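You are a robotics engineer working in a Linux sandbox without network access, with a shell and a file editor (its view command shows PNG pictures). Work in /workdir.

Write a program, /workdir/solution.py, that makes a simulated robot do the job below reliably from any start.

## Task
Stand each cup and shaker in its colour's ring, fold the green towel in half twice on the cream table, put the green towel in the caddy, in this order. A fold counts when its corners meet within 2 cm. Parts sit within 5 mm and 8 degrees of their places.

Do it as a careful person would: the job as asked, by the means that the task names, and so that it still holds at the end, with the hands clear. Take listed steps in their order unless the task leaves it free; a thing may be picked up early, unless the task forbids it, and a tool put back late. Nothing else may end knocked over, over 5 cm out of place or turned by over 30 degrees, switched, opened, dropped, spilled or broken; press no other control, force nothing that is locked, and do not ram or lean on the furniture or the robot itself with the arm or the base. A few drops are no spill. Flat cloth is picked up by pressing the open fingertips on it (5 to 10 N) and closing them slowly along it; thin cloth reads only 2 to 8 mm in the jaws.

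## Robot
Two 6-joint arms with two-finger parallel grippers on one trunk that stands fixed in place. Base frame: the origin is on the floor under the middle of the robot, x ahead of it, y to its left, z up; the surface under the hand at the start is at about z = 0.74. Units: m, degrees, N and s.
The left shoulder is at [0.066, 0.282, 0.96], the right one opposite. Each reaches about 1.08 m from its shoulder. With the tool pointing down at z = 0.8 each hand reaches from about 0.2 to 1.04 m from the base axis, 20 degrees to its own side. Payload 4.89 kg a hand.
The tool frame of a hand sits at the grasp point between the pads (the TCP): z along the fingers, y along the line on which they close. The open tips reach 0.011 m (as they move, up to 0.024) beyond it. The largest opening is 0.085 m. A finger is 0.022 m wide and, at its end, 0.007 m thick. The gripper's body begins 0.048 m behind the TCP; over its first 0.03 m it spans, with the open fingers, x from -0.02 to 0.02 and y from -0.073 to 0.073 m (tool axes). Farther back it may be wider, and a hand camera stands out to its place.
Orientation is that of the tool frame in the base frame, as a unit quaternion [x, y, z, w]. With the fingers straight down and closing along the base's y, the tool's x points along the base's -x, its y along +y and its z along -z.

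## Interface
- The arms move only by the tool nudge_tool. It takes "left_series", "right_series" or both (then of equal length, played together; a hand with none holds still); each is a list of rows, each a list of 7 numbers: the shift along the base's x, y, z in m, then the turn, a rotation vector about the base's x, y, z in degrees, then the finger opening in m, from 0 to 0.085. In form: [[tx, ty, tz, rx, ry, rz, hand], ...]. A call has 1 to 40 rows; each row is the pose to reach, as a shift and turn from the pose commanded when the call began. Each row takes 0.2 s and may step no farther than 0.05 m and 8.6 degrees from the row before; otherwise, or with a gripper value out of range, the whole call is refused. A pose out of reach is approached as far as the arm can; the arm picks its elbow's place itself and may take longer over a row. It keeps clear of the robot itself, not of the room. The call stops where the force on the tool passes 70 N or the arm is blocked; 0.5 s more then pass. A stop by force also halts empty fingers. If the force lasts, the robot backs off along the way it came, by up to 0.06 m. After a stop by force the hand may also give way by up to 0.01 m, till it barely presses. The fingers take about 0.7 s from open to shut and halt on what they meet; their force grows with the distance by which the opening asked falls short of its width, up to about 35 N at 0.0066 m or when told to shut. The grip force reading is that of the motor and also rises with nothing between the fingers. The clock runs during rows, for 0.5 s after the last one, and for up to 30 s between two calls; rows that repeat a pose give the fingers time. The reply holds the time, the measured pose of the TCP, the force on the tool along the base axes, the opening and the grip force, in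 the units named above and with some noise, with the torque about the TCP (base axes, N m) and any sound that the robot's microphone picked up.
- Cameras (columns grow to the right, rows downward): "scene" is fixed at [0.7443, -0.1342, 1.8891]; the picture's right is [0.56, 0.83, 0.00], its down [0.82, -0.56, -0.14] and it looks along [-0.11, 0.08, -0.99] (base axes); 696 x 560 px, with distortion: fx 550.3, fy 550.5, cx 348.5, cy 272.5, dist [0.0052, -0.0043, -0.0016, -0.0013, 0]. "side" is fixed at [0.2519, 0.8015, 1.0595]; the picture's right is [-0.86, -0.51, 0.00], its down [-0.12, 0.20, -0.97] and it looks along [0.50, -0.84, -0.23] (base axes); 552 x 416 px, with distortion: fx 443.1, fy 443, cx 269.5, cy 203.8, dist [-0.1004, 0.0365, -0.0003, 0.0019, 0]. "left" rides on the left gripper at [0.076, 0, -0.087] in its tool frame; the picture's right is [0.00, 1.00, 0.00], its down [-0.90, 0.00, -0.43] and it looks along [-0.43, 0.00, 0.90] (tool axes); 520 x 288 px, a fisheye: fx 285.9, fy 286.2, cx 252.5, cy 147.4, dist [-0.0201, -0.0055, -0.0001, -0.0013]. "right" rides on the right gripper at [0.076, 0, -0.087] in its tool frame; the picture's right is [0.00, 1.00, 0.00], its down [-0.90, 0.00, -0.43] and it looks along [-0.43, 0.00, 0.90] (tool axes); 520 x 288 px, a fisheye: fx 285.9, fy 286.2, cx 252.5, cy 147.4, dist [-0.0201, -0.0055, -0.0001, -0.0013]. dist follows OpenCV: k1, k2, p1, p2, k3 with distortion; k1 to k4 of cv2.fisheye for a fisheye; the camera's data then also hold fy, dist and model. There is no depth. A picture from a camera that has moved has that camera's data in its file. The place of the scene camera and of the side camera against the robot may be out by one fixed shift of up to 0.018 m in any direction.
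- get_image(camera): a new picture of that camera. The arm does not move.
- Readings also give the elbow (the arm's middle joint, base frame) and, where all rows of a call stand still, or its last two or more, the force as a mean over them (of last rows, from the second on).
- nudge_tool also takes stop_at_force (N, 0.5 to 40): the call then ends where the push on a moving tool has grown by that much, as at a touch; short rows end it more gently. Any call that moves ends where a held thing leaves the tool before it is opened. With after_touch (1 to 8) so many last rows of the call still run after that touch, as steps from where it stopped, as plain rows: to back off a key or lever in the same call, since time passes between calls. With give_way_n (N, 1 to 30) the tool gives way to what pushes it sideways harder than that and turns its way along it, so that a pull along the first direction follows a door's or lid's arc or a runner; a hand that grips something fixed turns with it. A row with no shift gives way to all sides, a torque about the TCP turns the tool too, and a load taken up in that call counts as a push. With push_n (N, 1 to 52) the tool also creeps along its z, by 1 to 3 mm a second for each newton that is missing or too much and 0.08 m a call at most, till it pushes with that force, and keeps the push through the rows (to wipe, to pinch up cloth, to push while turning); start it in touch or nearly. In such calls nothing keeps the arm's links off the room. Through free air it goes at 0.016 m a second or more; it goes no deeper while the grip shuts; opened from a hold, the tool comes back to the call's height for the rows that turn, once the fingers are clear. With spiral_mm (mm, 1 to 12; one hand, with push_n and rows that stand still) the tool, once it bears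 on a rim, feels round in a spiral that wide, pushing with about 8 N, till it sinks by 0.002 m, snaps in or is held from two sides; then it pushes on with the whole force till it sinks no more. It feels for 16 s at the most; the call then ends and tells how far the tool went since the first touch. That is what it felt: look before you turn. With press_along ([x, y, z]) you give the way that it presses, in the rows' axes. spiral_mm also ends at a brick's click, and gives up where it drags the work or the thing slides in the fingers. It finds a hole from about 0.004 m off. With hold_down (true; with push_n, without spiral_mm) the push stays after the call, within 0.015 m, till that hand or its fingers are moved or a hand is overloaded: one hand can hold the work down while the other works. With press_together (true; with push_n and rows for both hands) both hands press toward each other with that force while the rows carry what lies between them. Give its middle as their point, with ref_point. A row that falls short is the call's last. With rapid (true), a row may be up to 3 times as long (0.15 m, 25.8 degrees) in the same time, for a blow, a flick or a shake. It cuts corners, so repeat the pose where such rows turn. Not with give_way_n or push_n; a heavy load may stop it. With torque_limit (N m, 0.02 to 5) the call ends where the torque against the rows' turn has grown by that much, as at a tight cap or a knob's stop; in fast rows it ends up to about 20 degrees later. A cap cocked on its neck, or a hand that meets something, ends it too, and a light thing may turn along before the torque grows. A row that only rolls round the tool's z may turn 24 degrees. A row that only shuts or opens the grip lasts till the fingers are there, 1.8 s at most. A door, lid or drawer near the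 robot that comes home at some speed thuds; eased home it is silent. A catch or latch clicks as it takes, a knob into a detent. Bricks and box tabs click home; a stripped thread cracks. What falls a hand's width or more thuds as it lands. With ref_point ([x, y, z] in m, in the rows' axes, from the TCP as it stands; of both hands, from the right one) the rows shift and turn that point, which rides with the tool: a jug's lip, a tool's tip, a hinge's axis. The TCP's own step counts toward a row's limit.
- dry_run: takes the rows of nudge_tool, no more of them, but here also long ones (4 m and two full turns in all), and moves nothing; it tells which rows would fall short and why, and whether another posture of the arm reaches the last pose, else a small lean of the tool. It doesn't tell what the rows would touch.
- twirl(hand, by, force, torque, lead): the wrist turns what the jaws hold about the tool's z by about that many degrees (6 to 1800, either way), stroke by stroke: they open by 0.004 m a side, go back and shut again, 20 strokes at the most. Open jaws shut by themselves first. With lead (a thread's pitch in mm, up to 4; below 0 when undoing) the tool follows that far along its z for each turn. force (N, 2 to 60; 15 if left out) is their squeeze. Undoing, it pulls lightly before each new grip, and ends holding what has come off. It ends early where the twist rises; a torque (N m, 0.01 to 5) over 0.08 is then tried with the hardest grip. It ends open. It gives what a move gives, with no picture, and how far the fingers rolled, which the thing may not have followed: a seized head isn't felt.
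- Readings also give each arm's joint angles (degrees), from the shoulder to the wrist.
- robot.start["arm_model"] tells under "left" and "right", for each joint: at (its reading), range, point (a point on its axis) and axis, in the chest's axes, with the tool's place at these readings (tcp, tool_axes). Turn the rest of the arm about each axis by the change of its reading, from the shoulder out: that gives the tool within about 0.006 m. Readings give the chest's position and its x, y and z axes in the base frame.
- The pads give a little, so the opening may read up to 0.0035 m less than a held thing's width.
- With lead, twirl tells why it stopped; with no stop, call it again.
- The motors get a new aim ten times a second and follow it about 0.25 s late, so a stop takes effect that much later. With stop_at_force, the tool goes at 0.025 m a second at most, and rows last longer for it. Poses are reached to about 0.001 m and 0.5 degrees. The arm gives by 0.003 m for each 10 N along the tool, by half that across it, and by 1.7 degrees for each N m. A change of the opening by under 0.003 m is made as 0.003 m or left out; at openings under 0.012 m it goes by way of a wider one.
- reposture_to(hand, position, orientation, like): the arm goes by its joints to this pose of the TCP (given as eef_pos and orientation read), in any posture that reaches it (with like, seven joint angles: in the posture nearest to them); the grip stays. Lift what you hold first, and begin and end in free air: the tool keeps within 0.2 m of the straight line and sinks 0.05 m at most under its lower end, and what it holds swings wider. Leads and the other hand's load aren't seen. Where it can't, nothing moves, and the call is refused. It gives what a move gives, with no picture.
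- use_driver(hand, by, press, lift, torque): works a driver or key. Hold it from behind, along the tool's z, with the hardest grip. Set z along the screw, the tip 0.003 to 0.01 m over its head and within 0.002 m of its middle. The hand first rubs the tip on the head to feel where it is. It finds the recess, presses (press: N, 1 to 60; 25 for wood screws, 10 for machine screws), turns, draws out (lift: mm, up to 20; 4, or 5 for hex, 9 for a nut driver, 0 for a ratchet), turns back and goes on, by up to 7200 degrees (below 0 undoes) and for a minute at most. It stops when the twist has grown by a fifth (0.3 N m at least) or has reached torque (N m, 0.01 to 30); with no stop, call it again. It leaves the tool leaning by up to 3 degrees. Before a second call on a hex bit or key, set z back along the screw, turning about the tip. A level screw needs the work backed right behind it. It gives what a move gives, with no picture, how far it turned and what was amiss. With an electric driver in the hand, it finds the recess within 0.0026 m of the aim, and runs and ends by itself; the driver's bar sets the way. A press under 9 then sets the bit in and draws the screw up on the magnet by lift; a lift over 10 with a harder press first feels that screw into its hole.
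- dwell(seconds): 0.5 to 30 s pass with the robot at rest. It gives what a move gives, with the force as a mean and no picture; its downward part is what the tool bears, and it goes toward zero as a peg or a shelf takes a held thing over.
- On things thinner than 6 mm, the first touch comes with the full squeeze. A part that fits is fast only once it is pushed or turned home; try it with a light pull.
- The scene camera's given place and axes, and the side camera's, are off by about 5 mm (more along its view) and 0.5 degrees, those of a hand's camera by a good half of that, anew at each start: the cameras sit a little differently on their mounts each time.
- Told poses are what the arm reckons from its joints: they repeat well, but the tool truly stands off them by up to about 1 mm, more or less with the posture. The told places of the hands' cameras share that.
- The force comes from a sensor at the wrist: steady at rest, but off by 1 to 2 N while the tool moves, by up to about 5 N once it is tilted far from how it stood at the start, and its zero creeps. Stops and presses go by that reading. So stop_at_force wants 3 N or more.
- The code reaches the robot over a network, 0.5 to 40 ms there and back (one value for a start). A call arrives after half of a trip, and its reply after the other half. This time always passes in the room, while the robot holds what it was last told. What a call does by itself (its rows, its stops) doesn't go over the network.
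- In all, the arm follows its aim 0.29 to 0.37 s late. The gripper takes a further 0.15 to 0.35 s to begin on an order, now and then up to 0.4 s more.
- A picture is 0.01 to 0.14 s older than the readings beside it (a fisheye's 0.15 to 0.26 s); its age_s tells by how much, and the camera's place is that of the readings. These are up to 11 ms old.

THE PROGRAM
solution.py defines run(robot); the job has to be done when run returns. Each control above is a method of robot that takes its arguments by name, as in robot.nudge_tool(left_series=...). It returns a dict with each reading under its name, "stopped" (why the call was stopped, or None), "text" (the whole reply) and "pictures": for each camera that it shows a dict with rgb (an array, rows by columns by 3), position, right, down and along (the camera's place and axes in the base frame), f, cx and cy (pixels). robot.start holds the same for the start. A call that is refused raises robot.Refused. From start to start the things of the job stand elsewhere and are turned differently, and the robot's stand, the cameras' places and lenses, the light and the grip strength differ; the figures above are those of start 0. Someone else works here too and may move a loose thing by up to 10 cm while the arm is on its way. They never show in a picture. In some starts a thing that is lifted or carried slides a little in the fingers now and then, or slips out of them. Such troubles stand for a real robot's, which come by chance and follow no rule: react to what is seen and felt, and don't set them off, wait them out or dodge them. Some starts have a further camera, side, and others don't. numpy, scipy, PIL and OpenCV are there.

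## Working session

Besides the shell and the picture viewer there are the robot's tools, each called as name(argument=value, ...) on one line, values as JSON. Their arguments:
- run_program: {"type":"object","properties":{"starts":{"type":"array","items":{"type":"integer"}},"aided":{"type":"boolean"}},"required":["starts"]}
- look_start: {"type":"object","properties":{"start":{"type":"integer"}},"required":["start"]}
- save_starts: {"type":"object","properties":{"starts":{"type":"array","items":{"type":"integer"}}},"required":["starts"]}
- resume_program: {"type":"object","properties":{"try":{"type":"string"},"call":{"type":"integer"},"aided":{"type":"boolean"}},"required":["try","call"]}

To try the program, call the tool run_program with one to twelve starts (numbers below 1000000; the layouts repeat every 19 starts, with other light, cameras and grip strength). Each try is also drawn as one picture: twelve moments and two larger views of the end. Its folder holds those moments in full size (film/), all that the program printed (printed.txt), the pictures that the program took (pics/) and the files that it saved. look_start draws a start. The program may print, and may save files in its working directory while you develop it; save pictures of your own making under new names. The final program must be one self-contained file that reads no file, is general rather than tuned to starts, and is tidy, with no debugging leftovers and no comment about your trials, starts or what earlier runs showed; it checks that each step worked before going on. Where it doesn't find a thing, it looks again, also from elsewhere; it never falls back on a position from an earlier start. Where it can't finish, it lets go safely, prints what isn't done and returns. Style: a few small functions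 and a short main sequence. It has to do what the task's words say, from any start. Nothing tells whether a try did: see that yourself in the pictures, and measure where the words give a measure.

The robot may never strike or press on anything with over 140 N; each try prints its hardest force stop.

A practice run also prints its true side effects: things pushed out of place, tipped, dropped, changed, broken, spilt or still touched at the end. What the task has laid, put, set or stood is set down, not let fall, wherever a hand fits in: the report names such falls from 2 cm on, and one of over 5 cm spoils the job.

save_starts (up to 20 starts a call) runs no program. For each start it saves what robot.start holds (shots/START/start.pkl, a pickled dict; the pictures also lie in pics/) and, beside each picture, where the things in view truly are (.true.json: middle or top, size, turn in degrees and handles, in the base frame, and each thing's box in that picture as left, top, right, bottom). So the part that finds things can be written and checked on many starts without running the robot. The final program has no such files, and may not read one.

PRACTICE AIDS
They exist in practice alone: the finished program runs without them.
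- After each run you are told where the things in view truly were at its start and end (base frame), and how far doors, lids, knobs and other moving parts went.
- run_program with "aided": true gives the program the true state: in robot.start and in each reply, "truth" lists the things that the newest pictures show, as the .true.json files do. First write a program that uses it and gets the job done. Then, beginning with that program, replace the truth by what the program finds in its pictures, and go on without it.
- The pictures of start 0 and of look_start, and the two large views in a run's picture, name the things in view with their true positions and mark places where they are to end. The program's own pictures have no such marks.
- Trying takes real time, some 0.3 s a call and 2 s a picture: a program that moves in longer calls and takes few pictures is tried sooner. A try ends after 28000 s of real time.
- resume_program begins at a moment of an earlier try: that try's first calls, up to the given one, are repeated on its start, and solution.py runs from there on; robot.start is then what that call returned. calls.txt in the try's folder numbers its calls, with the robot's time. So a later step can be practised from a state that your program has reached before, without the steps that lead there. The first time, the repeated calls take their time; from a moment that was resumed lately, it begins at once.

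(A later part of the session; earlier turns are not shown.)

```bash
cd /workdir; for r in runs/028_start*; do echo "== $r"; awk '/real=/{match($0,/t=[0-9.]+ real=[0-9]+/); t=substr($0,RSTART,RLENGTH)} /^PIECES DONE/{print $0, t} /^(VAR|STATE|NOTE (hang|laid)|TOWEL|PRINT)/{print} /^AGAIN/{print $0,t; exit}' $r/log.txt | cut -c1-150 | head -16; done
```

```text
== runs/028_start57
VAR (0, 45) 0.0 [0]
PIECES DONE t=530.6 real=923
STATE 0 T area 0.86 [6, 6, 1, 5] [-52, -2, -84, 7] true [373, 326, 339, 332, 465, 502] z [4, 2, 2, 0]
STATE 0 T area 0.88 [4, 3, 1, 7] [-61, 2, -57, 7] true [374, 371, 333, 336, 502, 499] z [2, 0, 0, 2]
NOTE hang [[21, -167, -243], [6, -164, -246], [-7, 170, -244], [18, 166, -246]]
NOTE laid [[-208, -168, 0], [-221, -165, 2], [-215, 172, 0], [-210, 169, 0]] [0.0, 0.0] [0.0, 0.0]
STATE 1 fold area 0.97 [5, 8, 2, 1] [5, -9, 2, -9] true [14, 6, 337, 337, 341, 334] z [0, 2, 0, 0]
NOTE hang [[-26, 101, -172], [-43, 109, -158], [-22, 107, -171], [-25, 103, -170]]
NOTE laid [[-171, 103, 1], [-165, 111, 5], [-156, 111, 1], [-166, 104, 0]] [45.0, 0.0] [45.0, 0.0]
STATE 2 fold area 1.03 [10, 18, 11, 6] [5, 10, 1, 9] true [11, 12, 5, 10, 17, 9] z [1, 5, 1, 0]
PRINT Trying again: the towel's corners do not meet
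STATE 0 T area 0.40 [11, 15, 22, 14] [-28, -72, -235, -84] true [415, 316, 227, 171, 246, 438] z [2, 0, 3, 0]
STATE 0 T area 0.67 [13, 22, 3, 15] [9, -105, -38, -100] true [422, 465, 220, 157, 507, 451] z [13, 1, 7, 20]
STATE 0 T area 0.77 [8, 9, 24, 4] [4, -81, -15, -62] true [469, 450, 173, 205, 513, 480] z [9, 0, 8, 29]
STATE 0 T area 0.80 [5, 11, 18, 4] [0, -67, 3, -61] true [461, 472, 190, 211, 511, 505] z [6, 2, 4, 14]
PRINT Trying again: the towel does not come to lie flat
== runs/028_start59
VAR (0, 60) 0.005 [0]
PRINT Trying again: the arm was stopped on its way
PIECES DONE t=449.0 real=776
STATE 0 T area 0.89 [4, 2, 1, 0] [-49, 3, -55, 0] true [374, 374, 333, 336, 499, 505] z [0, 2, 2, 0]
NOTE hang [[-11, -164, -246], [11, -166, -247], [4, 170, -247], [-5, 170, -245]]
NOTE laid [[-218, -165, 4], [-211, -168, 0], [-211, 170, 0], [-219, 170, 0]] [0.0, 0.0] [0.0, 0.0]
STATE 1 fold area 1.01 [3, 7, 2, 1] [6, -1, 5, -1] true [9, 8, 334, 338, 335, 337] z [4, 0, 0, 0]
NOTE hang [[-65, 110, -149], [-38, 106, -165], [-33, 112, -167], [-23, 116, -165]]
NOTE laid [[-168, 117, 7], [-171, 111, 2], [-166, 116, 2], [-158, 119, 0]] [60.0, 0.0] [60.0, 0.0]
STATE 2 fold area 1.01 [7, 6, 11, 6] [-2, 6, -2, 6] true [8, 10, 13, 7, 6, 16] z [7, 2, 1, 0]
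STATE 2 check_stowed area 0.98 [13, 6, 1, 1] [12, -9, -20, 11] true [6, 9, 14, 7, 7, 16] z [14, 10, 8, 6]
TOWEL DONE [6, 9, 14, 7, 7, 16] [[0, -3, 5], [-4, -5, 1], [-1, 1, -1], [5, 8, -3]]
PRINT Done.
AGAIN t=760.5 real=1792
== runs/028_start61
VAR (40, 45) 0.005 [0]
PIECES DONE t=427.5 real=737
STATE 0 T area 0.88 [4, 1, 3, 2] [-55, 1, -68, 7] true [373, 357, 330, 333, 499, 487] z [2, 0, 0, 2]
STATE 0 T area 0.90 [6, 4, 2, 3] [-48, 6, -52, 3] true [369, 367, 336, 333, 500, 495] z [0, 2, 2, 3]
NOTE hang [[-22, 170, -233], [-10, 166, -242], [-7, -170, -241], [-24, -167, -233]]
NOTE laid [[-220, 178, 0], [-223, 175, 0], [-235, -162, 1], [-231, -158, 6]] [2.0, -13.0] [29.0, -28.0]
STATE 1 fold area 1.02 [6, 7, 1, 7] [6, 4, 4, 4] true [4, 7, 336, 337, 340, 333] z [0, 0, 1, 6]
NOTE hang [[-2, 121, -168], [74, -4, -205], [-39, 33, -203], [-44, 115, -161]]
NOTE laid [[-160, 121, 2], [-140, 5, 0], [-258, -12, 1], [-167, 114, 5]] [45.0, 0.0] [45.0, 0.0]
STATE 2 fold area 1.29 [105, 29, 10, 11] [44, 31, 1, 110] true [118, 155, 11, 119, 165, 113] z [3, 0, 1, 5]
PRINT Trying again: the towel's corners do not meet
STATE 0 T area 0.81 [7, 1, 21, 19] [-67, -34, -77, 17] true [375, 366, 230, 327, 419, 500] z [1, 0, 0, 0]
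STATE 0 T area 0.87 [4, 9, 2, 9] [-49, 2, -75, 1] true [365, 345, 326, 330, 469, 497] z [10, 1, 4, 3]
STATE 0 T area 0.89 [2, 2, 4, 1] [-58, 2, -58, 7] true [370, 373, 327, 332, 494, 499] z [6, 0, 0, 5]
NOTE hang [[-5, 169, -231], [-44, 164, -232], [-32, -167, -231], [-7, -158, -241]]
NOTE laid [[-213, 179, 0], [-221, 177, 5], [-234, -158, 2], [-233, -154, 1]] [2.0, -13.0] [28.0, -28.0]
== runs/028_start62
VAR (40, 60) 0.0 [1]
PRINT Trying again: the yellow cup is not where it was
PIECES DONE t=565.3 real=1016
STATE 0 T area 0.90 [4, 1, 1, 3] [-52, 2, -52, 6] true [373, 374, 334, 335, 500, 503] z [1, 2, 2, 0]
NOTE hang [[-43, -165, -229], [-6, -166, -240], [-17, 169, -241], [-39, 169, -230]]
NOTE laid [[-234, -162, 5], [-234, -166, 0], [-232, 171, 0], [-228, 173, 1]] [15.0, -21.0] [28.0, -28.0]
STATE 1 fold area 1.02 [4, 5, 2, 5] [5, 3, 2, 4] true [7, 4, 335, 337, 333, 339] z [5, 0, 0, 1]
NOTE hang [[-49, 115, -150], [-22, 114, -166], [-21, 118, -167], [-9, 115, -166]]
NOTE laid [[-166, 119, 9], [-175, 117, 2], [-169, 120, 1], [-161, 118, 0]] [60.0, 0.0] [60.0, -0.0]
STATE 2 fold area 1.04 [7, 6, 4, 6] [2, 3, 2, 9] true [10, 8, 10, 7, 7, 14] z [8, 2, 1, 0]
STATE 2 check_stowed area 0.97 [9, 4, 1, 2] [7, -11, -14, 7] true [13, 6, 13, 7, 13, 13] z [15, 9, 8, 7]
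TOWEL DONE [13, 6, 13, 7, 13, 13] [[5, -5, 5], [-6, -3, -1], [-2, 3, -2], [4, 5, -3]]
PRINT Done.
AGAIN t=873.5 real=2130
== runs/028_start64
VAR (0, 45) 0.005 [1]
PRINT Trying again: the orange cup is not where it was
PIECES DONE t=520.3 real=955
STATE 0 T area 0.87 [3, 1, 1, 4] [-50, -11, -65, 4] true [374, 361, 333, 331, 495, 496] z [2, 2, 1, 6]
NOTE hang [[-21, -169, -241], [10, -170, -245], [17, 164, -244], [-8, 158, -242]]
NOTE laid [[-220, -173, 4], [-215, -170, 0], [-214, 167, 0], [-221, 161, 7]] [0.0, -0.0] [0.0, -0.0]
STATE 1 fold area 1.01 [9, 4, 4, 1] [6, 3, 2, 0] true [6, 11, 334, 337, 340, 332] z [4, 0, 0, 7]
NOTE hang [[-54, 115, -154], [-29, 112, -167], [-28, 112, -172], [4, 113, -164]]
NOTE laid [[-163, 121, 6], [-168, 113, 3], [-169, 113, 2], [-149, 117, 0]] [45.0, 0.0] [45.0, -0.0]
STATE 2 fold area 1.02 [3, 8, 3, 6] [-5, 7, 2, 5] true [10, 20, 16, 2, 11, 20] z [7, 4, 2, 0]
STATE 2 check_stowed area 1.00 [13, 6, 1, 2] [9, -6, -16, 15] true [9, 19, 13, 2, 10, 20] z [13, 9, 8, 6]
TOWEL DONE [9, 19, 13, 2, 10, 20] [[2, 0, 4], [-5, -4, 0], [-6, -2, -1], [11, 7, -3]]
PRINT Done.
AGAIN t=805.6 real=1997
== runs/028_start65
VAR (0, 60) 0.005 [1]
PIECES DONE t=520.4 real=902
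STATE 0 T area 0.90 [14, 0, 2, 5] [-50, -2, -50, 7] true [372, 368, 333, 333, 493, 502] z [4, 2, 8, 0]
STATE 0 T area 0.88 [2, 5, 1, 1] [-58, 5, -63, 2] true [371, 373, 333, 338, 498, 504] z [5, 0, 0, 2]
NOTE hang [[13, -169, -245], [-5, -168, -246], [-5, 169, -244], [16, 163, -245]]
NOTE laid [[-207, -169, 0], [-222, -168, 4], [-220, 170, 0], [-210, 166, 0]] [0.0, 0.0] [0.0, 0.0]
STATE 1 fold area 0.97 [4, 7, 3, 1] [3, -7, 3, -8] true [17, 11, 334, 338, 339, 334] z [0, 4, 0, 0]
NOTE hang [[-95, -110, -212], [-45, 98, -151], [-38, 104, -164], [61, -66, -205]]
NOTE laid [[-272, -146, 3], [-170, 97, 3], [-163, 98, 0], [-132, -83, 12]] [60.0, 0.0] [60.0, -0.0]
STATE 2 fold area 1.46 [8, 19, 63, 57] [77, 62, 95, 19] true [264, 184, 154, 8, 268, 184] z [3, 3, 0, 12]
PRINT Trying again: the towel's corners do not meet
STATE 0 T area 0.86 [30, 3, 4, 0] [-59, 7, -58, -12] true [376, 383, 315, 333, 505, 493] z [6, 0, 5, 13]
STATE 0 T area 0.90 [2, 8, 2, 2] [-49, 2, -51, 4] true [375, 368, 329, 334, 505, 491] z [2, 2, 7, 9]
NOTE hang [[-14, -170, -246], [15, -161, -246], [5, 172, -244], [-5, 160, -241]]
NOTE laid [[-223, -163, 4], [-207, -157, 0], [-198, 178, 1], [-208, 165, 11]] [0.0, 0.0] [0.0, 0.0]
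STATE 1 fold area 1.00 [15, 7, 1, 9] [10, -1, 2, -4] true [17, 18, 328, 335, 342, 323] z [4, 0, 2, 11]
== runs/028_start67
VAR (40, 45) 0.0 [2]
PRINT Trying again: the yellow cup is not where it was
PRINT Trying again: the purple shaker is not where it was
PRINT Trying again: the purple shaker is not where it was
PIECES DONE t=620.5 real=1080
STATE 0 T area 0.90 [7, 1, 7, 2] [-54, 3, -49, 5] true [374, 370, 331, 336, 496, 503] z [7, 2, 6, 4]
NOTE hang [[-45, -164, -230], [-12, -168, -240], [-10, 168, -239], [-46, 168, -230]]
NOTE laid [[-230, -162, 8], [-235, -166, 0], [-232, 171, 0], [-231, 170, 5]] [20.0, -23.0] [28.0, -28.0]
STATE 1 fold area 1.02 [2, 6, 4, 6] [2, 6, 7, 3] true [10, 5, 332, 337, 333, 337] z [8, 0, 0, 5]
NOTE hang [[-53, 111, -154], [-35, 112, -169], [-29, 118, -171], [4, 116, -167]]
NOTE laid [[-162, 117, 10], [-167, 118, 3], [-167, 121, 0], [-152, 120, 0]] [45.0, 0.0] [45.0, 0.0]
STATE 2 fold area 1.01 [5, 6, 15, 6] [7, 6, -11, 6] true [9, 15, 15, 4, 11, 16] z [10, 3, 0, 0]
STATE 2 check_stowed area 0.96 [8, 12, 0, 7] [5, -20, -20, 20] true [10, 14, 15, 7, 14, 17] z [17, 10, 7, 6]
TOWEL DONE [10, 14, 15, 7, 14, 17] [[2, -4, 7], [-5, -4, 0], [-5, 3, -3], [9, 5, -4]]
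PRINT Done.
AGAIN t=918.8 real=2150
== runs/028_start69
VAR (40, 60) 0.005 [2]
PIECES DONE t=518.2 real=888
PRINT Trying again: the towel slipped
STATE 0 T area 0.88 [4, 2, 5, 4] [-55, 4, -51, -4] true [371, 370, 333, 336, 497, 502] z [3, 2, 2, 0]
NOTE hang [[-44, -164, -229], [-8, -166, -240], [-9, 166, -241], [-36, 166, -225]]
NOTE laid [[-234, -160, 6], [-232, -165, 0], [-225, 172, 0], [-223, 174, 0]] [11.0, -11.0] [28.0, -28.0]
STATE 1 fold area 1.00 [3, 3, 2, 1] [1, -3, 5, 0] true [7, 3, 335, 337, 332, 339] z [5, 0, 0, 0]
NOTE hang [[-65, 118, -148], [-83, -63, -250], [-70, -73, -259], [-26, 107, -162]]
NOTE laid [[-167, 116, 8], [-258, -70, 5], [-270, -66, 7], [-161, 113, 4]] [60.0, 0.0] [60.0, 0.0]
STATE 2 fold area 1.18 [8, 39, 40, 6] [-34, 71, 8, 60] true [207, 210, 8, 13, 209, 207] z [8, 5, 6, 4]
PRINT Trying again: the towel's corners do not meet
STATE 0 T area 0.89 [8, 6, 7, 5] [-46, 5, -58, 0] true [357, 369, 329, 331, 501, 481] z [0, 2, 5, 10]
NOTE hang [[-29, 171, -229], [-9, 163, -241], [2, -167, -241], [-38, -158, -228]]
NOTE laid [[-222, 177, 0], [-226, 169, 0], [-234, -164, 0], [-230, -152, 13]] [11.0, -11.0] [28.0, -28.0]
STATE 1 fold area 1.01 [5, 5, 3, 6] [7, -2, 3, 4] true [8, 18, 329, 334, 341, 322] z [0, 0, 0, 13]
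NOTE hang [[-15, 119, -163], [-38, 113, -167], [-44, 118, -165], [-58, 115, -130]]
== runs/028_start70
VAR (0, 45) 0.005 [2]
PIECES DONE t=449.4 real=798
STATE 0 T area 0.88 [2, 1, 8, 4] [-59, 3, -55, 3] true [374, 372, 334, 332, 500, 500] z [2, 0, 1, 2]
NOTE hang [[13, 167, -246], [1, 166, -247], [-7, -167, -243], [12, -167, -246]]
NOTE laid [[-204, 173, 0], [-213, 173, 0], [-220, -162, 3], [-213, -163, 0]] [-4.0, 2.0] [-0.0, -0.0]
STATE 1 fold area 0.96 [1, 5, 2, 1] [6, -11, 5, -16] true [9, 7, 336, 335, 336, 335] z [0, 0, 3, 0]
PRINT Trying again: the towel's corners do not meet
PRINT Trying again: the arms were stopped on their way
STATE 0 T area 0.78 [6, 4, 11, 1] [-56, -12, -78, -57] true [364, 305, 326, 326, 455, 477] z [2, 1, 14, 16]
STATE 0 T area 0.84 [10, 3, 1, 2] [-54, -3, -97, 2] true [346, 375, 329, 330, 478, 498] z [3, 0, 1, 18]
STATE 0 T area 0.87 [14, 0, 9, 4] [-65, -4, -54, 5] true [360, 346, 324, 329, 491, 469] z [3, 2, 1, 17]
STATE 0 T area 0.88 [6, 2, 6, 1] [-60, 3, -55, 2] true [366, 388, 315, 334, 492, 503] z [13, 0, 0, 22]
NOTE hang [[16, 166, -245], [-6, 165, -247], [1, -168, -245], [5, -156, -232]]
NOTE laid [[-208, 169, 1], [-220, 167, 0], [-220, -168, 6], [-210, -167, 2]] [-4.0, 2.0] [0.0, -0.0]
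STATE 1 fold area 0.96 [4, 3, 3, 1] [4, -9, 4, -14] true [12, 11, 336, 335, 338, 334] z [1, 0, 6, 2]
NOTE hang [[-32, 100, -173], [-28, 103, -168], [-48, 105, -158], [-44, 91, -162]]
== runs/028_start71
VAR (0, 60) 0.0 [3]
PIECES DONE t=453.9 real=822
PRINT Trying again: the towel lies in a heap
STATE 0 T area 0.87 [20, 18, 4, 2] [-51, 8, -57, -10] true [387, 352, 317, 318, 497, 475] z [5, 24, 4, 18]
STATE 0 T area 0.85 [11, 5, 4, 4] [-73, 1, -67, 3] true [355, 355, 310, 328, 501, 451] z [11, 19, 0, 20]
STATE 0 T area 0.89 [1, 3, 15, 18] [-49, 3, -53, 3] true [383, 344, 315, 321, 490, 473] z [5, 21, 10, 18]
STATE 0 T area 0.86 [11, 2, 5, 5] [-67, 0, -68, 6] true [358, 350, 308, 327, 503, 446] z [12, 18, 0, 20]
PRINT Trying again: the towel does not come to lie flat
STATE 0 T area 0.86 [1, 13, 8, 17] [-55, 3, -80, 1] true [340, 358, 313, 313, 504, 429] z [0, 20, 1, 15]
STATE 0 T area 0.85 [16, 11, 5, 3] [-73, 1, -69, 4] true [329, 356, 311, 324, 482, 450] z [6, 20, 0, 16]
STATE 0 T area 0.88 [6, 17, 2, 4] [-45, 2, -71, 5] true [350, 357, 314, 319, 504, 442] z [1, 21, 1, 15]
STATE 0 T area 0.85 [16, 3, 9, 3] [-78, 5, -65, 3] true [351, 355, 313, 323, 497, 451] z [8, 20, 0, 17]
PRINT Trying again: the towel does not come to lie flat
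== runs/028_start73
VAR (40, 45) 0.005 [3]
PIECES DONE t=501.7 real=877
STATE 0 T area 0.71 [1, 1, 4, 5] [-55, -71, -51, -67] true [372, 362, 227, 202, 412, 437] z [0, 2, 3, 11]
STATE 0 T area 0.62 [11, 12, 1, 22] [-93, -94, -61, -71] true [352, 330, 229, 160, 371, 407] z [5, 0, 0, 50]
STATE 0 T area 0.70 [3, 6, 16, 4] [-51, -72, -54, -67] true [367, 331, 224, 221, 391, 435] z [0, 2, 9, 2]
STATE 0 T area 0.65 [1, 1, 11, 3] [-81, -69, -65, -85] true [365, 324, 199, 169, 389, 390] z [3, 0, 0, 6]
PRINT Trying again: the towel does not come to lie flat
PRINT Trying again: the towel is tangled
STATE 0 T area 0.62 [19, 11, 2, 5] [-44, -132, -58, -62] true [398, 373, 188, 120, 418, 409] z [15, 9, 2, 0]
STATE 0 T area 0.77 [5, 4, 13, 2] [-52, 17, -58, -91] true [370, 371, 193, 334, 405, 489] z [19, 9, 0, 2]
STATE 0 T area 0.89 [1, 2, 2, 1] [-49, -1, -53, -1] true [373, 373, 325, 334, 498, 498] z [0, 9, 2, 0]
NOTE hang [[-27, -167, -233], [-27, -164, -239], [-13, 169, -241], [-46, 159, -230]]
NOTE laid [[-234, -165, 5], [-236, -163, 5], [-230, 173, 0], [-226, 167, 2]] [18.0, -18.0] [28.0, -28.0]
== runs/028_start75
VAR (40, 60) 0.005 [3]
PRINT Trying again: the red cup is not where it was
PIECES DONE t=554.6 real=974
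STATE 0 T area 0.63 [7, 7, 2, 3] [-53, -79, -78, -93] true [372, 343, 177, 167, 389, 404] z [0, 8, 2, 0]
STATE 0 T area 0.69 [5, 4, 1, 1] [-56, -90, -66, -45] true [371, 371, 176, 263, 396, 459] z [3, 2, 0, 1]
STATE 0 T area 0.65 [5, 13, 1, 1] [-49, -54, -83, -106] true [345, 359, 149, 262, 362, 440] z [0, 16, 2, 0]
STATE 0 T area 0.67 [3, 3, 1, 8] [-60, -94, -86, -40] true [368, 367, 160, 253, 387, 449] z [1, 6, 1, 1]
PRINT Trying again: the towel does not come to lie flat
STATE 0 T area 0.87 [5, 1, 2, 1] [-62, -1, -62, 4] true [372, 373, 331, 332, 495, 503] z [3, 0, 0, 2]
NOTE hang [[-3, 165, -240], [-38, 166, -234], [-30, -166, -232], [3, -160, -235]]
NOTE laid [[-227, 172, 0], [-228, 170, 1], [-232, -161, 6], [-218, -149, 0]] [11.0, -11.0] [28.0, -28.0]
STATE 1 fold area 0.99 [1, 9, 3, 5] [1, -2, 5, -4] true [3, 19, 321, 330, 332, 319] z [0, 1, 6, 0]
NOTE hang [[-2, 59, -205], [-27, 106, -164], [-42, 115, -148], [-49, -29, -205]]
NOTE laid [[-216, 39, 2], [-160, 112, 0], [-164, 113, 2], [-215, -30, 0]] [60.0, 0.0] [60.0, 0.0]
STATE 2 fold area 1.19 [79, 1, 15, 6] [16, 8, 3, 85] true [93, 152, 69, 5, 92, 153] z [2, 0, 2, 0]
PRINT Trying again: the towel's corners do not meet
```

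```bash
cd /workdir && ls runs | tail -15 && wc -l src/*.py && cat src/towel.py
```

```text
027_start5
027_start6
027_start9
028_start57
028_start59
028_start61
028_start62
028_start64
028_start65
028_start67
028_start69
028_start70
028_start71
028_start73
028_start75
    67 src/caddy.py
    84 src/cloth.py
   113 src/cloth_old.py
    75 src/cloth_v3.py
    93 src/cloth_v4.py
    92 src/cloth_v5.py
   241 src/core.py
    59 src/dev.py
    46 src/exp1.py
    46 src/exp10.py
    69 src/exp11.py
    86 src/exp12.py
    45 src/exp13.py
    54 src/exp14.py
    60 src/exp2.py
   100 src/exp3.py
    44 src/exp4.py
    41 src/exp5.py
    41 src/exp6.py
    60 src/exp7.py
    40 src/exp8.py
    64 src/exp9.py
    55 src/full.py
   228 src/handle.py
   217 src/handle_v1.py
    17 src/main.py
    43 src/move.py
    18 src/p1.py
    15 src/p2.py
    20 src/p3.py
    17 src/p4.py
     6 src/p5.py
   228 src/pieces.py
   199 src/pieces_v1.py
    31 src/plan.py
    19 src/px.py
    23 src/res.py
   140 src/room.py
   141 src/room_v1.py
   405 src/towel.py
   283 src/towel_old.py
   372 src/towel_v2.py
   416 src/towel_v3.py
   348 src/towel_v4.py
   410 src/towel_v5.py
     8 src/tr.py
   240 src/vision.py
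  5519 total


# ---------------------------------------------------------------- holding the towel

PRESS = 7.0
TIP_INSET = 0.042
EDGE_INSET = 0.014
FLAP = 0.05
CLEAN_TIP = 0.6


@dataclass(frozen=True, eq=False)
class Pinch:
    """Where the fingers meet on the cloth, and the bearing from there into it, across which they close."""
    xy: np.ndarray
    inward: float
    opening: float = 0.052
    yaw: float = 0.0
    splay: float = 45.0

    def suited(self, hand, aim):
        """The pinch with the wrist set so that it has room to bring the cloth round to that bearing."""
        best = facing(hand, self.xy) - wrap(aim - self.inward) / 2
        return replace(self, yaw=self.inward + 180 * np.round((best - self.inward) / 180))

    def pose(self, height):
        return pose(self.xy, TABLE_Z + tip_reach(self.opening) + height, self.yaw, self.opening)

    def possible(self, room, hand):
        floor = 0.012 if room.in_caddy(self.xy) else 0.006
        return risk(hand, self.pose(floor)[None], room.table, room.clouds())[0] < 3


def corner_pinch(outline, tip):
    return Pinch(tip + TIP_INSET * outline.inward(tip), bearing(outline.inward(tip)))


def edge_pinch(spot, inward, opening=0.048):
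    """The pinch that raises a pleat square to the edge at that spot."""
    return Pinch(spot + EDGE_INSET * unit(inward), bearing(inward), opening, bearing(inward), 0.0)


def holding(room):
    return [h for h in HANDS if room.at[h][6] == 0 and room.width(h) > 0.0005]


def poise(room, pinches):
    if not all(p.possible(room, h) for h, p in pinches.items()):
        raise Mishap("the towel lies where it cannot be pinched")
    room.move({h: [opened(over(room.at[h]), p.opening), p.pose(0.14)] for h, p in pinches.items()})
    if any(norm(room.at[h][:3] - p.pose(0.14)[:3]) > 0.01 for h, p in pinches.items()):
        raise Mishap("the arms were stopped on their way")
    room.pinches.update(pinches)


def press(room, pinches, force=PRESS):
    """Lowers the open fingertips until each hand presses on the cloth with about that force."""
    room.move({h: [p.pose(0.025)] for h, p in pinches.items()}, hold=2)
    free = {h: room.force(h)[2] for h in pinches}
    room.move({h: [p.pose(0.0)] for h, p in pinches.items()}, step=0.005, stop_at_force=5)
    for _ in range(12):
        excess = {h: room.force(h)[2] - free[h] - force for h in pinches}
        if max(map(abs, excess.values())) < 1.8:
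            return
        room.move({h: [raised(room.at[h], 0.0004 * e)] for h, e in excess.items()})


def nip(room, pinches):
    """Presses the open fingertips on the towel, closes them slowly along it as their reach grows, and lifts a little."""
    press(room, pinches)
    ends = np.append(np.linspace(max(p.opening for p in pinches.values()), 0.013, 5)[1:], 0)
    widths = {h: np.append(p.opening, ends) for h, p in pinches.items()}
    rises = {h: tip_reach((w[1:] + w[:-1]) / 2) - tip_reach(w[0]) for h, w in widths.items()}
    room.move({h: [opened(raised(room.at[h], z), w) for z, w in zip(rises[h], ends)] for h in pinches})
    room.move({h: [raised(room.at[h], 0.015)] for h in pinches}, step=0.02)


def pinch(room, pinches):
    """Gets hold of the towel with each of {hand: Pinch}."""
    poise(room, pinches)
    for _ in range(3):
        nip(room, pinches)
        pinches = {h: replace(p, xy=p.xy + 0.006 * heading(p.inward), opening=min(p.opening + 0.01, FULL_OPEN))
                   for h, p in pinches.items() if h not in holding(room)}
        if not pinches:
            return
    raise Mishap("the towel was not caught")


def hold_pose(room, hand, xy, z, inward, lean=(0.0, 0.0)):
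    """The pose in which the cloth leaves that hand at the bearing inward."""
    middle, grip = facing(hand, xy), room.pinches[hand]
    return pose(xy, z, middle + np.clip(wrap(grip.yaw + inward - grip.inward - middle), -158, 158), 0, lean)


def abreast(way):
    """The bearing from the right hand to the left when they stand in a line across that way."""
    return (way + 90) % 180


def inward_of(hand, way, splay):
    """The bearing of the cloth from a hand of a pair that goes that way: toward the other hand, and back by splay."""
    to_other = abreast(way) + 180 * (hand == "left")
    return to_other + splay * np.sign(wrap(way + 180 - to_other))


def pair(room, centre, z, span, way, lean=0.0):
    """Both hands side by side about that centre, set to go that way and leaning into it."""
    return {h: hold_pose(room, h, centre + SIDE[h] * span / 2 * heading(abreast(way)), z,
                         inward_of(h, way, room.pinches[h].splay), lean * heading(way)) for h in HANDS}


def span_of(room):
    return norm(room.at["left"][:2] - room.at["right"][:2])


def carry(room, *stages, **options):
    """Moves through the stages, each {hand: pose}, and checks that the towel stays in the fingers."""
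    held = holding(room)
    paths = {h: [eased(h, stage[h], room.table) for stage in stages] for h in stages[0]}
    for _ in range(4):
        stop = room.move(paths, **options)
        if holding(room) != held:
            raise Mishap("the towel slipped")
        if "left the tool" not in (stop or ""):
            return stop
        left = min(sum(norm(q[:3] - path[-1][:3]) < norm(room.at[h][:3] - path[-1][:3]) for q in path) for h, path in paths.items())
        paths = {h: path[-max(left, 1):] for h, path in paths.items()}
    return stop


def lift(room, z):
    if any(room.at[h][2] < z - 0.01 for h in holding(room)):
        carry(room, {h: raised(room.at[h], max(z - room.at[h][2], 0)) for h in holding(room)})


def trailing(hang, height=0.011, run_up=0.1):
    """Points (how far back, z) that draw cloth which hangs that far over the table, without slack, till the fingertips are at that height."""
    down = np.linspace(0.0, hang - height, 8)
    down = np.append(-0.03, down) if run_up else down
    ahead = hang * (1 - np.minimum(1 - down / hang, 1) ** 1.7) + run_up * np.sqrt(ramp(down, -0.03, down[-1]))
    return list(zip(ahead[-1] - ahead, TABLE_Z + tip_reach(0) + hang - down))


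def release(room, hands, z=0.775, opening=0.02):
    """Sets down what these hands hold of the towel and draws them back along the fingers."""
    if any(room.at[h][2] > z + 0.003 for h in hands):
        room.move({h: [raised(room.at[h], min(z - room.at[h][2], 0))] for h in hands}, step=0.02, stop_at_force=8)
    room.grip(hands, opening)
    backs = {h: shifted(room.at[h], rotation(room.at[h]).apply([0, 0, -0.05])) for h in hands}
    room.move({h: [q, eased(h, pose(q, max(q[2], TRAVEL_Z), q[5], opening), room.table)] for h, q in backs.items()})


def lay(room, stages):
    """Hangs the towel between the hands at the first stage, lets it come to rest and draws it through the others."""
    lift(room, stages[0]["left"][2] - 0.12)
    turn_abreast(room, stages[0])
    room.robot.dwell(seconds=0.5)
    carry(room, *stages[1:], step=0.03)


def stretch(room, centre, z, span, way):
    """Lifts the towel between the hands and parts them till it is taut, by that span at most; returns how far."""
    lift(room, z - 0.12)
    turn_abreast(room, pair(room, centre, z, min(span_of(room), 0.8 * span), way))
    carry(room, pair(room, centre, z, span, way), step=0.003, stop_at_force=3)
    return span_of(room)


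def turn_abreast(room, goal):
    """Brings both hands to their goals while their line turns and changes its length evenly."""
    ends = [np.array([poses["right"], poses["left"]]) for poses in (room.at, goal)]
    lines = [(bearing(q[1] - q[0]), norm(q[1, :2] - q[0, :2])) for q in ends]
    stages = []
    for t in (0.25, 0.5, 0.75, 1.0):
        q, (way, length) = ((1 - t) * np.array(a) + t * np.array(b) for a, b in (ends, lines))
        q[:, :2] = q[:, :2].mean(axis=0) + np.outer((-0.5, 0.5), length * heading(way))
        stages.append(dict(right=q[0], left=q[1]))
    carry(room, *stages)


# ---------------------------------------------------------------- spreading the towel

def lane(room):
    """The y of the middle of the free strip between the caddy and the board."""
    x, y = room.grid.xy[:, 0, 0], room.grid.xy[0, :, 1]
    free = room.clearance()[abs(x - room.table[0] - 0.065) < 0.12].min(axis=0)
    return y[np.argmax(np.minimum(free, 0.21) - 0.2 * abs(y - room.caddy.centre[1] - 0.42))]


def look_at_towel(room, xy, hands=HANDS):
    xy = np.clip(xy, (0.33, room.table[1] - 0.2), room.table + (0.2, 0.35))
    room.move({h: [over(room.at[h]), eased(h, pose(xy + (0, SIDE[h] * 0.17), 1.06, -90 * SIDE[h]), room.table)] for h in hands})
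    return outline_in(room, room.look(*hands))


def outline_in(room, views, z=TABLE_Z + 0.002):
    room.note_flat_things(views)
    shakers = [piece.cloud() for piece in room.others() if piece.colour == "green"]
    return Outline([view.without(shakers) for view in views], room.table, z)


def find_towel(room):
    return look_at_towel(room, outline_in(room, room.overview()).centre)


def pinch_a_tip(room, outline):
    """Pinches the likeliest corner that a hand can get at, or else any part of the towel."""
    inner = outline.points[np.argsort(norm(outline.points - outline.centre))[::200]]
    for grip in [corner_pinch(outline, tip) for tip in outline.tips()] + [Pinch(xy, 0.0) for xy in inner]:
        for hand in sorted(HANDS, key=lambda h: norm(shoulder(h)[:2] - grip.xy)):
            grip = grip.suited(hand, grip.inward)
            if grip.possible(room, hand):
                room.park(OTHER[hand])
                return pinch(room, {hand: grip})
    raise Failed("the towel is out of reach")


def take_tail(room, hand):
    """Hangs the towel from this hand, trails it over the table and pinches its far tip with the other."""
    side, other = SIDE[hand], OTHER[hand]
    x, y = max(room.table[0] - 0.22, 0.42), np.clip(lane(room), -0.08, 0.0)
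    end, path = 0.42, trailing(DIAGONAL - TIP_INSET - 0.016, 0.2)
    for _ in range(3):
        stages = [{hand: hold_pose(room, hand, (x, y + side * (end - back)), z, -90 * side)} for back, z in path]
        room.go(other, over(room.at[other]), eased(other, pose((x, y - side * 0.45), 1.0, 90 * side), room.table))
        lift(room, 1.15)
        carry(room, {hand: hold_pose(room, hand, (x, y), 1.33, -90 * side)}, stages[0])
        carry(room, *stages[1:], step=0.035)
        outline = look_at_towel(room, (x, y - side * 0.03), [other])
        tip = outline.rim[np.argmax(norm(outline.rim - room.at[hand][:2] - (0, 0.12 * side)))]
        if end > 0.3 and norm(tip - room.at[hand][:2]) < 0.27:
            end, path = 0.2, trailing(0.34, 0.04)
        elif outline.squareness(tip) > CLEAN_TIP:
            break
    pinch(room, {other: corner_pinch(outline, tip).suited(other, 90 * side)})


def take_diagonal(room):
    """From one hand's hold on the towel, gets hold of two opposite corners."""
    hand, span = holding(room)[0], DIAGONAL - 2 * TIP_INSET - 0.02
    for _ in range(4):
        take_tail(room, hand)
        room.pinches = {h: replace(p, splay=0.0) for h, p in room.pinches.items()}
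        centre = np.array([max(room.table[0] - 0.22, 0.45), lane(room)])
        if stretch(room, centre, 0.97, span, 180) > span - 0.015:
            return
        carry(room, pair(room, centre, 0.85, span_of(room) - 0.03, 180))
        release(room, [hand], 0.85)
        hand = OTHER[hand]
    raise Mishap("the towel is tangled")


def ear_near(outline, spot):
    return max(outline.tips(), key=lambda tip: outline.squareness(tip) - 4 * norm(tip - spot))


def take_short_edge(room):
    """Lays the towel doubled along the held diagonal, and moves one hand to the corner that then lies on top."""
    end, span = np.array([max(room.table[0] - 0.28, 0.43), max(lane(room), -0.1)]), span_of(room)
    for attempt in range(3):
        lay(room, [pair(room, end + (back, 0), z, span, 180) for back, z in trailing(0.27, 0.035)])
        outline = outline_in(room, room.look("scene"))
        keeper = "left" if outline.stripe_bearing(end + (0.08, 0)) < 0 else "right"
        spot = end + (0.26, 0.1 * SIDE[keeper])
        ear = ear_near(outline, spot)
        if outline.squareness(ear) - 4 * norm(ear - spot) > CLEAN_TIP - 0.25:
            break
    other = OTHER[keeper]
    release(room, [other], 0.8)
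    outline = look_at_towel(room, ear, [other])
    ear = ear_near(outline, ear)
    along = turned(outline.inward(ear), 45 * SIDE[other])
    room.pinches[keeper] = replace(room.pinches[keeper], splay=45.0)
    pinch(room, {other: edge_pinch(ear + FLAP * turned(along, -90 * SIDE[other]), along).suited(other, -90 * SIDE[other])})


def lay_flat(room, span):
    """Lays the towel out, away from the robot, from the held ends of a short edge; returns where its middle lies."""
    centre = np.array([max(room.table[0] - 0.115, 0.62), lane(room)])
    hang = LONG - FLAP - 0.015
    lay(room, [pair(room, centre + (hang - LONG / 2 - back, 0), z, span, 0) for back, z in trailing(hang)])
    release(room, HANDS)
    return centre


def spread(room):
    """Lays the towel out from any state, by way of a diagonal."""
    pinch_a_tip(room, find_towel(room))
    take_diagonal(room)
    take_short_edge(room)
    return lay_flat(room, stretch(room, np.array([0.5, lane(room)]), 1.0, SHORT - 0.03, 0) - 0.012)


def turn_over(room, outline):
    """Lays the spread towel out again, from the end that faces the robot."""
    tips = outline.near_corners()
    if norm(tips["left"] - tips["right"]) < 0.6 * SHORT:
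        raise Mishap("the towel lies in a heap")
    along = unit(tips["left"] - tips["right"])
    pinch(room, {h: edge_pinch(tips[h] - FLAP * across(along), -SIDE[h] * along) for h in HANDS})
    return lay_flat(room, span_of(room))


def lay_out(room):
    """Spreads the towel and turns it over until it lies flat, but for the flap where it was held; returns its outline."""
    outline = look_at_towel(room, spread(room))
    for _ in range(4):
        outline = look_at_towel(room, turn_over(room, outline))
        gaps, errors = outline.flaws(LONG, SHORT)
        if gaps.max() < 0.0105 and abs(errors + (FLAP + 0.004, 0, FLAP + 0.004, 0)).max() < 0.014:
            return outline
    raise Mishap("the towel does not come to lie flat")


# ---------------------------------------------------------------- folding the towel and putting it away

SIZES = ((LONG, SHORT), (SHORT, LONG / 2), (LONG / 2, SHORT / 2))
FOLD_WAYS = (315, 0)
FOLD_LEANS = (30, 50)
FOLD_OPENINGS = (0.048, 0.051)


def halving_line(outline, folds):
    """Where the line that halves the towel meets its left and its right edge."""
    sides = outline.long_sides()
    if folds:
        return {h: side.mean(axis=0) for h, side in sides.items()}
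    ends = np.array([near + LONG / 2 * unit(far - near) for near, far in sides.values()])
    middle = ends.mean(axis=0)
    stripes = heading(np.mean([outline.stripe_bearing(middle + 0.55 * (end - middle)) % 180 for end in ends]))
    return {h: middle + dot(end - middle, stripes) * stripes for h, end in zip(sides, ends)}


def fold(room, outline, folds):
    """Lifts the towel, folded that often so far, by the ends of its halving line, and trails both halves onto the table."""
    spots = halving_line(outline, folds)
    pinch(room, {h: edge_pinch(spots[h], spots[OTHER[h]] - spots[h], FOLD_OPENINGS[folds]) for h in HANDS})
    way, half, span = FOLD_WAYS[folds], SIZES[folds][0] / 2, span_of(room)
    centre = np.array([max(room.table[0] - 0.12, 0.56) - 0.08 * folds, lane(room)])
    hang = half - 0.015
    lay(room, [pair(room, centre + (hang - half / 2 - back) * heading(way), z, span, way, FOLD_LEANS[folds])
               for back, z in trailing(hang)])
    release(room, HANDS)
    outline = look_at_towel(room, centre)
    check_fold(outline, folds + 1)
    return outline


def check_fold(outline, folds):
    """The layers lie on each other if their common outline is the rectangle that so many folds make."""
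    gaps, errors = outline.flaws(*SIZES[folds])
    if gaps.max() > 0.016 or errors.max() > 0.0105 or errors.min() < -0.015:
        raise Mishap("the towel's corners do not meet")


def stow(room, outline):
    """Draws the folded towel by its closed corner over the caddy's wall into the compartment."""
    corners, half, inset = outline.corners(), np.array(SIZES[2][::-1]) * (0.5, -0.5), 0.02
    way = room.caddy.yaw + bearing(half)
    lead = np.argmax(corners @ heading(-45))
    inward = unit(unit(corners[(lead + 1) % 4] - corners[lead]) + unit(corners[lead - 1] - corners[lead]))
    aim = bearing(inward) + wrap(way - bearing(corners[lead] - corners[lead - 2]))
    room.park("left")
    pinch(room, {"right": Pinch(corners[lead] + inset * inward, bearing(inward), 0.06).suited("right", aim)})
    end = room.caddy.world(COMPARTMENT + half) + (0.006 - inset) * heading(way)
    carry(room, *({"right": hold_pose(room, "right", end - back * heading(way), z, aim)}
                  for back, z in ((0.37, 0.84), (0.12, 0.84), (0, 0.785))), step=0.02)
    release(room, ["right"], 0.785)


def check_stowed(room):
    views = look_around(room, room.caddy.world(COMPARTMENT), 0.28, [0])
    outline = outline_in(room, views or room.overview(), CADDY_FLOOR + 0.006)
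    outside = abs(turned(outline.rim - room.caddy.centre, -room.caddy.yaw) - COMPARTMENT) - COMPARTMENT_HALF
    gaps, errors = outline.flaws(*SIZES[2])
    if outside.max() > 0.018 or gaps.max() > 0.028 or errors.max() > 0.028 or outline.area < 0.85 * np.prod(SIZES[2]):
        raise Mishap("the towel does not lie folded in the caddy")


def let_go_of_towel(room):
    """Sets down whatever the hands hold of the towel, in the middle of the table."""
    held = holding(room)
    if held:
        by = np.array([max(room.table[0] - 0.15, 0.5), lane(room)]) - np.mean([room.at[h][:2] for h in held], axis=0)
        room.move({h: [over(room.at[h]), shifted(over(room.at[h]), by)] for h in held})
        release(room, held, 0.8)


def put_towel_away(room):
    """Lays the towel out, folds it twice and stows it; begins again when a step fails."""
    for _ in range(8):
        try:
            outline = lay_out(room)
            for folds in (0, 1):
                outline = fold(room, outline, folds)
            locate_caddy(room)
            stow(room, outline)
            check_stowed(room)
            room.stowed = True
            return
        except Mishap as mishap:
            print("Trying again:", mishap)
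            let_go_of_towel(room)
    raise Failed("the towel could not be folded and stowed")
```

```bash
cd /workdir && cat src/cloth.py src/main.py
```

```text
# ---------------------------------------------------------------- seeing the towel

LONG, SHORT = 0.472, 0.333
DIAGONAL = np.hypot(LONG, SHORT)


def filled(green):
    return cv2.morphologyEx(green.astype(np.uint8), cv2.MORPH_CLOSE, disc(6))


class Outline:
    """The towel's shape on the table, as all the views together leave it."""

    def __init__(self, views, table, z=TABLE_Z + 0.002):
        self.grid = grid = Grid(table, TABLE_HALF + 0.02, 0.002)
        clear, like = (np.array([grid.view(v.picture, image(v), z) for v in views])
                       for image in (lambda v: v.clear, lambda v: v.likeness("towel")))
        hidden = clear < 0.99
        nearest = np.argmin([norm(grid.xy - v.picture["position"][:2]) for v in views] + 9 * hidden, axis=0)
        self.green = np.take_along_axis(like * ~hidden, nearest[None], axis=0)[0]
        patches = filled(self.green > 0.5)
        for green, unknown in zip(like, hidden):
            patches &= cv2.dilate(filled((green > 0.3) | unknown), disc(2))
        contours = cv2.findContours(patches, cv2.RETR_EXTERNAL, cv2.CHAIN_APPROX_NONE)[0]
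        if not contours or max(map(cv2.contourArea, contours)) * grid.cell ** 2 < 0.002:
            raise Mishap("the towel is not in view")
        contour = max(contours, key=cv2.contourArea)
        self.mask = cv2.drawContours(np.zeros_like(patches), [contour], -1, 1, -1)
        self.rim = grid.xy[contour[:, 0, 1], contour[:, 0, 0]]
        self.points = grid.xy[self.mask > 0]
        self.area = len(self.points) * grid.cell ** 2
        self.centre = self.points.mean(axis=0)

    def inward(self, tip):
        return unit(self.points[norm(self.points - tip) < 0.045].mean(axis=0) - tip)

    def squareness(self, tip):
        """Up to 1, how much that tip looks like a corner of the towel that lies flat and free."""
        around = Grid((0, 0), 0.04, 0.002).xy.reshape(-1, 2)
        around = around[norm(around) < 0.04]
        inside = unit(around) @ self.inward(tip) > np.sqrt(0.5)
        spots = tip + around - 0.003 * self.inward(tip)
        return np.where(inside, self.grid.read(self.green, spots), -self.grid.read(self.mask, spots)).sum() / inside.sum()

    def tips(self):
        """The points that stick out, those most like a free corner first."""
        tips = np.unique(self.rim[np.argmax(heading(np.arange(0, 360, 10)) @ self.rim.T, axis=1)], axis=0)
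        return sorted(tips, key=lambda tip: -self.squareness(tip) - 2 * norm(tip - self.centre))

    def stripe_bearing(self, xy):
        """Which way, from -90 to 90, the stripes run around that point."""
        gx, gy = np.gradient(cv2.GaussianBlur(self.green, (0, 0), 1.0)) * cv2.erode(self.mask, disc(3))
        near = norm(self.grid.xy - xy) < 0.07
        return bearing([(gy * gy - gx * gx)[near].sum(), -2 * (gx * gy)[near].sum()]) / 2

    def corners(self):
        """Where its four straight sides meet, counterclockwise and starting with a longer side."""
        body = self.grid.xy[cv2.morphologyEx(self.mask, cv2.MORPH_OPEN, disc(14)) > 0]
        box = cv2.boxPoints(cv2.minAreaRect((body if len(body) else self.rim).astype(np.float32))).astype(float)
        box = np.roll(box, int(norm(box[1] - box[0]) < norm(box[2] - box[1])), axis=0)
        normals, levels = [], []
        for a, b in zip(box, np.roll(box, -1, axis=0)):
            along, inside = (self.rim - a) @ unit(b - a), (self.rim - a) @ across(unit(b - a))
            side = self.rim[(abs(inside - 0.02) < 0.03) & (abs(along - norm(b - a) / 2) < 0.38 * norm(b - a))]
            line = cv2.fitLine(1000 * (side if len(side) > 9 else np.array([a, b])), cv2.DIST_L1, 0, 0.01, 0.01).ravel()
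            normals.append(across(line[:2]))
            levels.append(normals[-1] @ line[2:] / 1000 - np.sign(normals[-1] @ (self.centre - a)) * self.grid.cell / 2)
        return np.array([np.linalg.lstsq([normals[i - 1], normals[i]], [levels[i - 1], levels[i]])[0] for i in range(4)], float)

    def flaws(self, long, short):
        """How much is missing at each corner, and by how much each side differs from that of such a rectangle."""
        corners = self.corners()
        return cKDTree(self.points).query(corners)[0], norm(np.roll(corners, -1, axis=0) - corners) - (long, short, long, short)

    def near_corners(self):
        """The corners, left and right, of the end that faces the robot."""
        return {h: self.rim[np.argmax(self.rim @ heading(180 - 45 * SIDE[h]))] for h in HANDS}

    def long_sides(self):
        """The longer sides, left and right, each as its near and its far corner."""
        sides = sorted(self.corners().reshape(2, 2, 2), key=lambda side: -side[:, 1].sum())
        return {h: side[np.argsort(side[:, 0])] for h, side in zip(HANDS, sides)}


# ---------------------------------------------------------------- the job

def run(robot):
    room = Room(robot)
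    try:
        stand_pieces(room)
        put_towel_away(room)
        check_rings(room)
    except (Failed, Mishap) as trouble:
        print("Stopped:", trouble)
    let_go_of_towel(room)
    room.park(*HANDS)
    undone = [f"the {piece.name} is not in its ring" for piece in PIECES if piece.name not in room.placed]
    undone += [] if room.stowed else ["the towel is not folded and in the caddy"]
    print("Not done: " + "; ".join(undone) if undone else "Done.")
```

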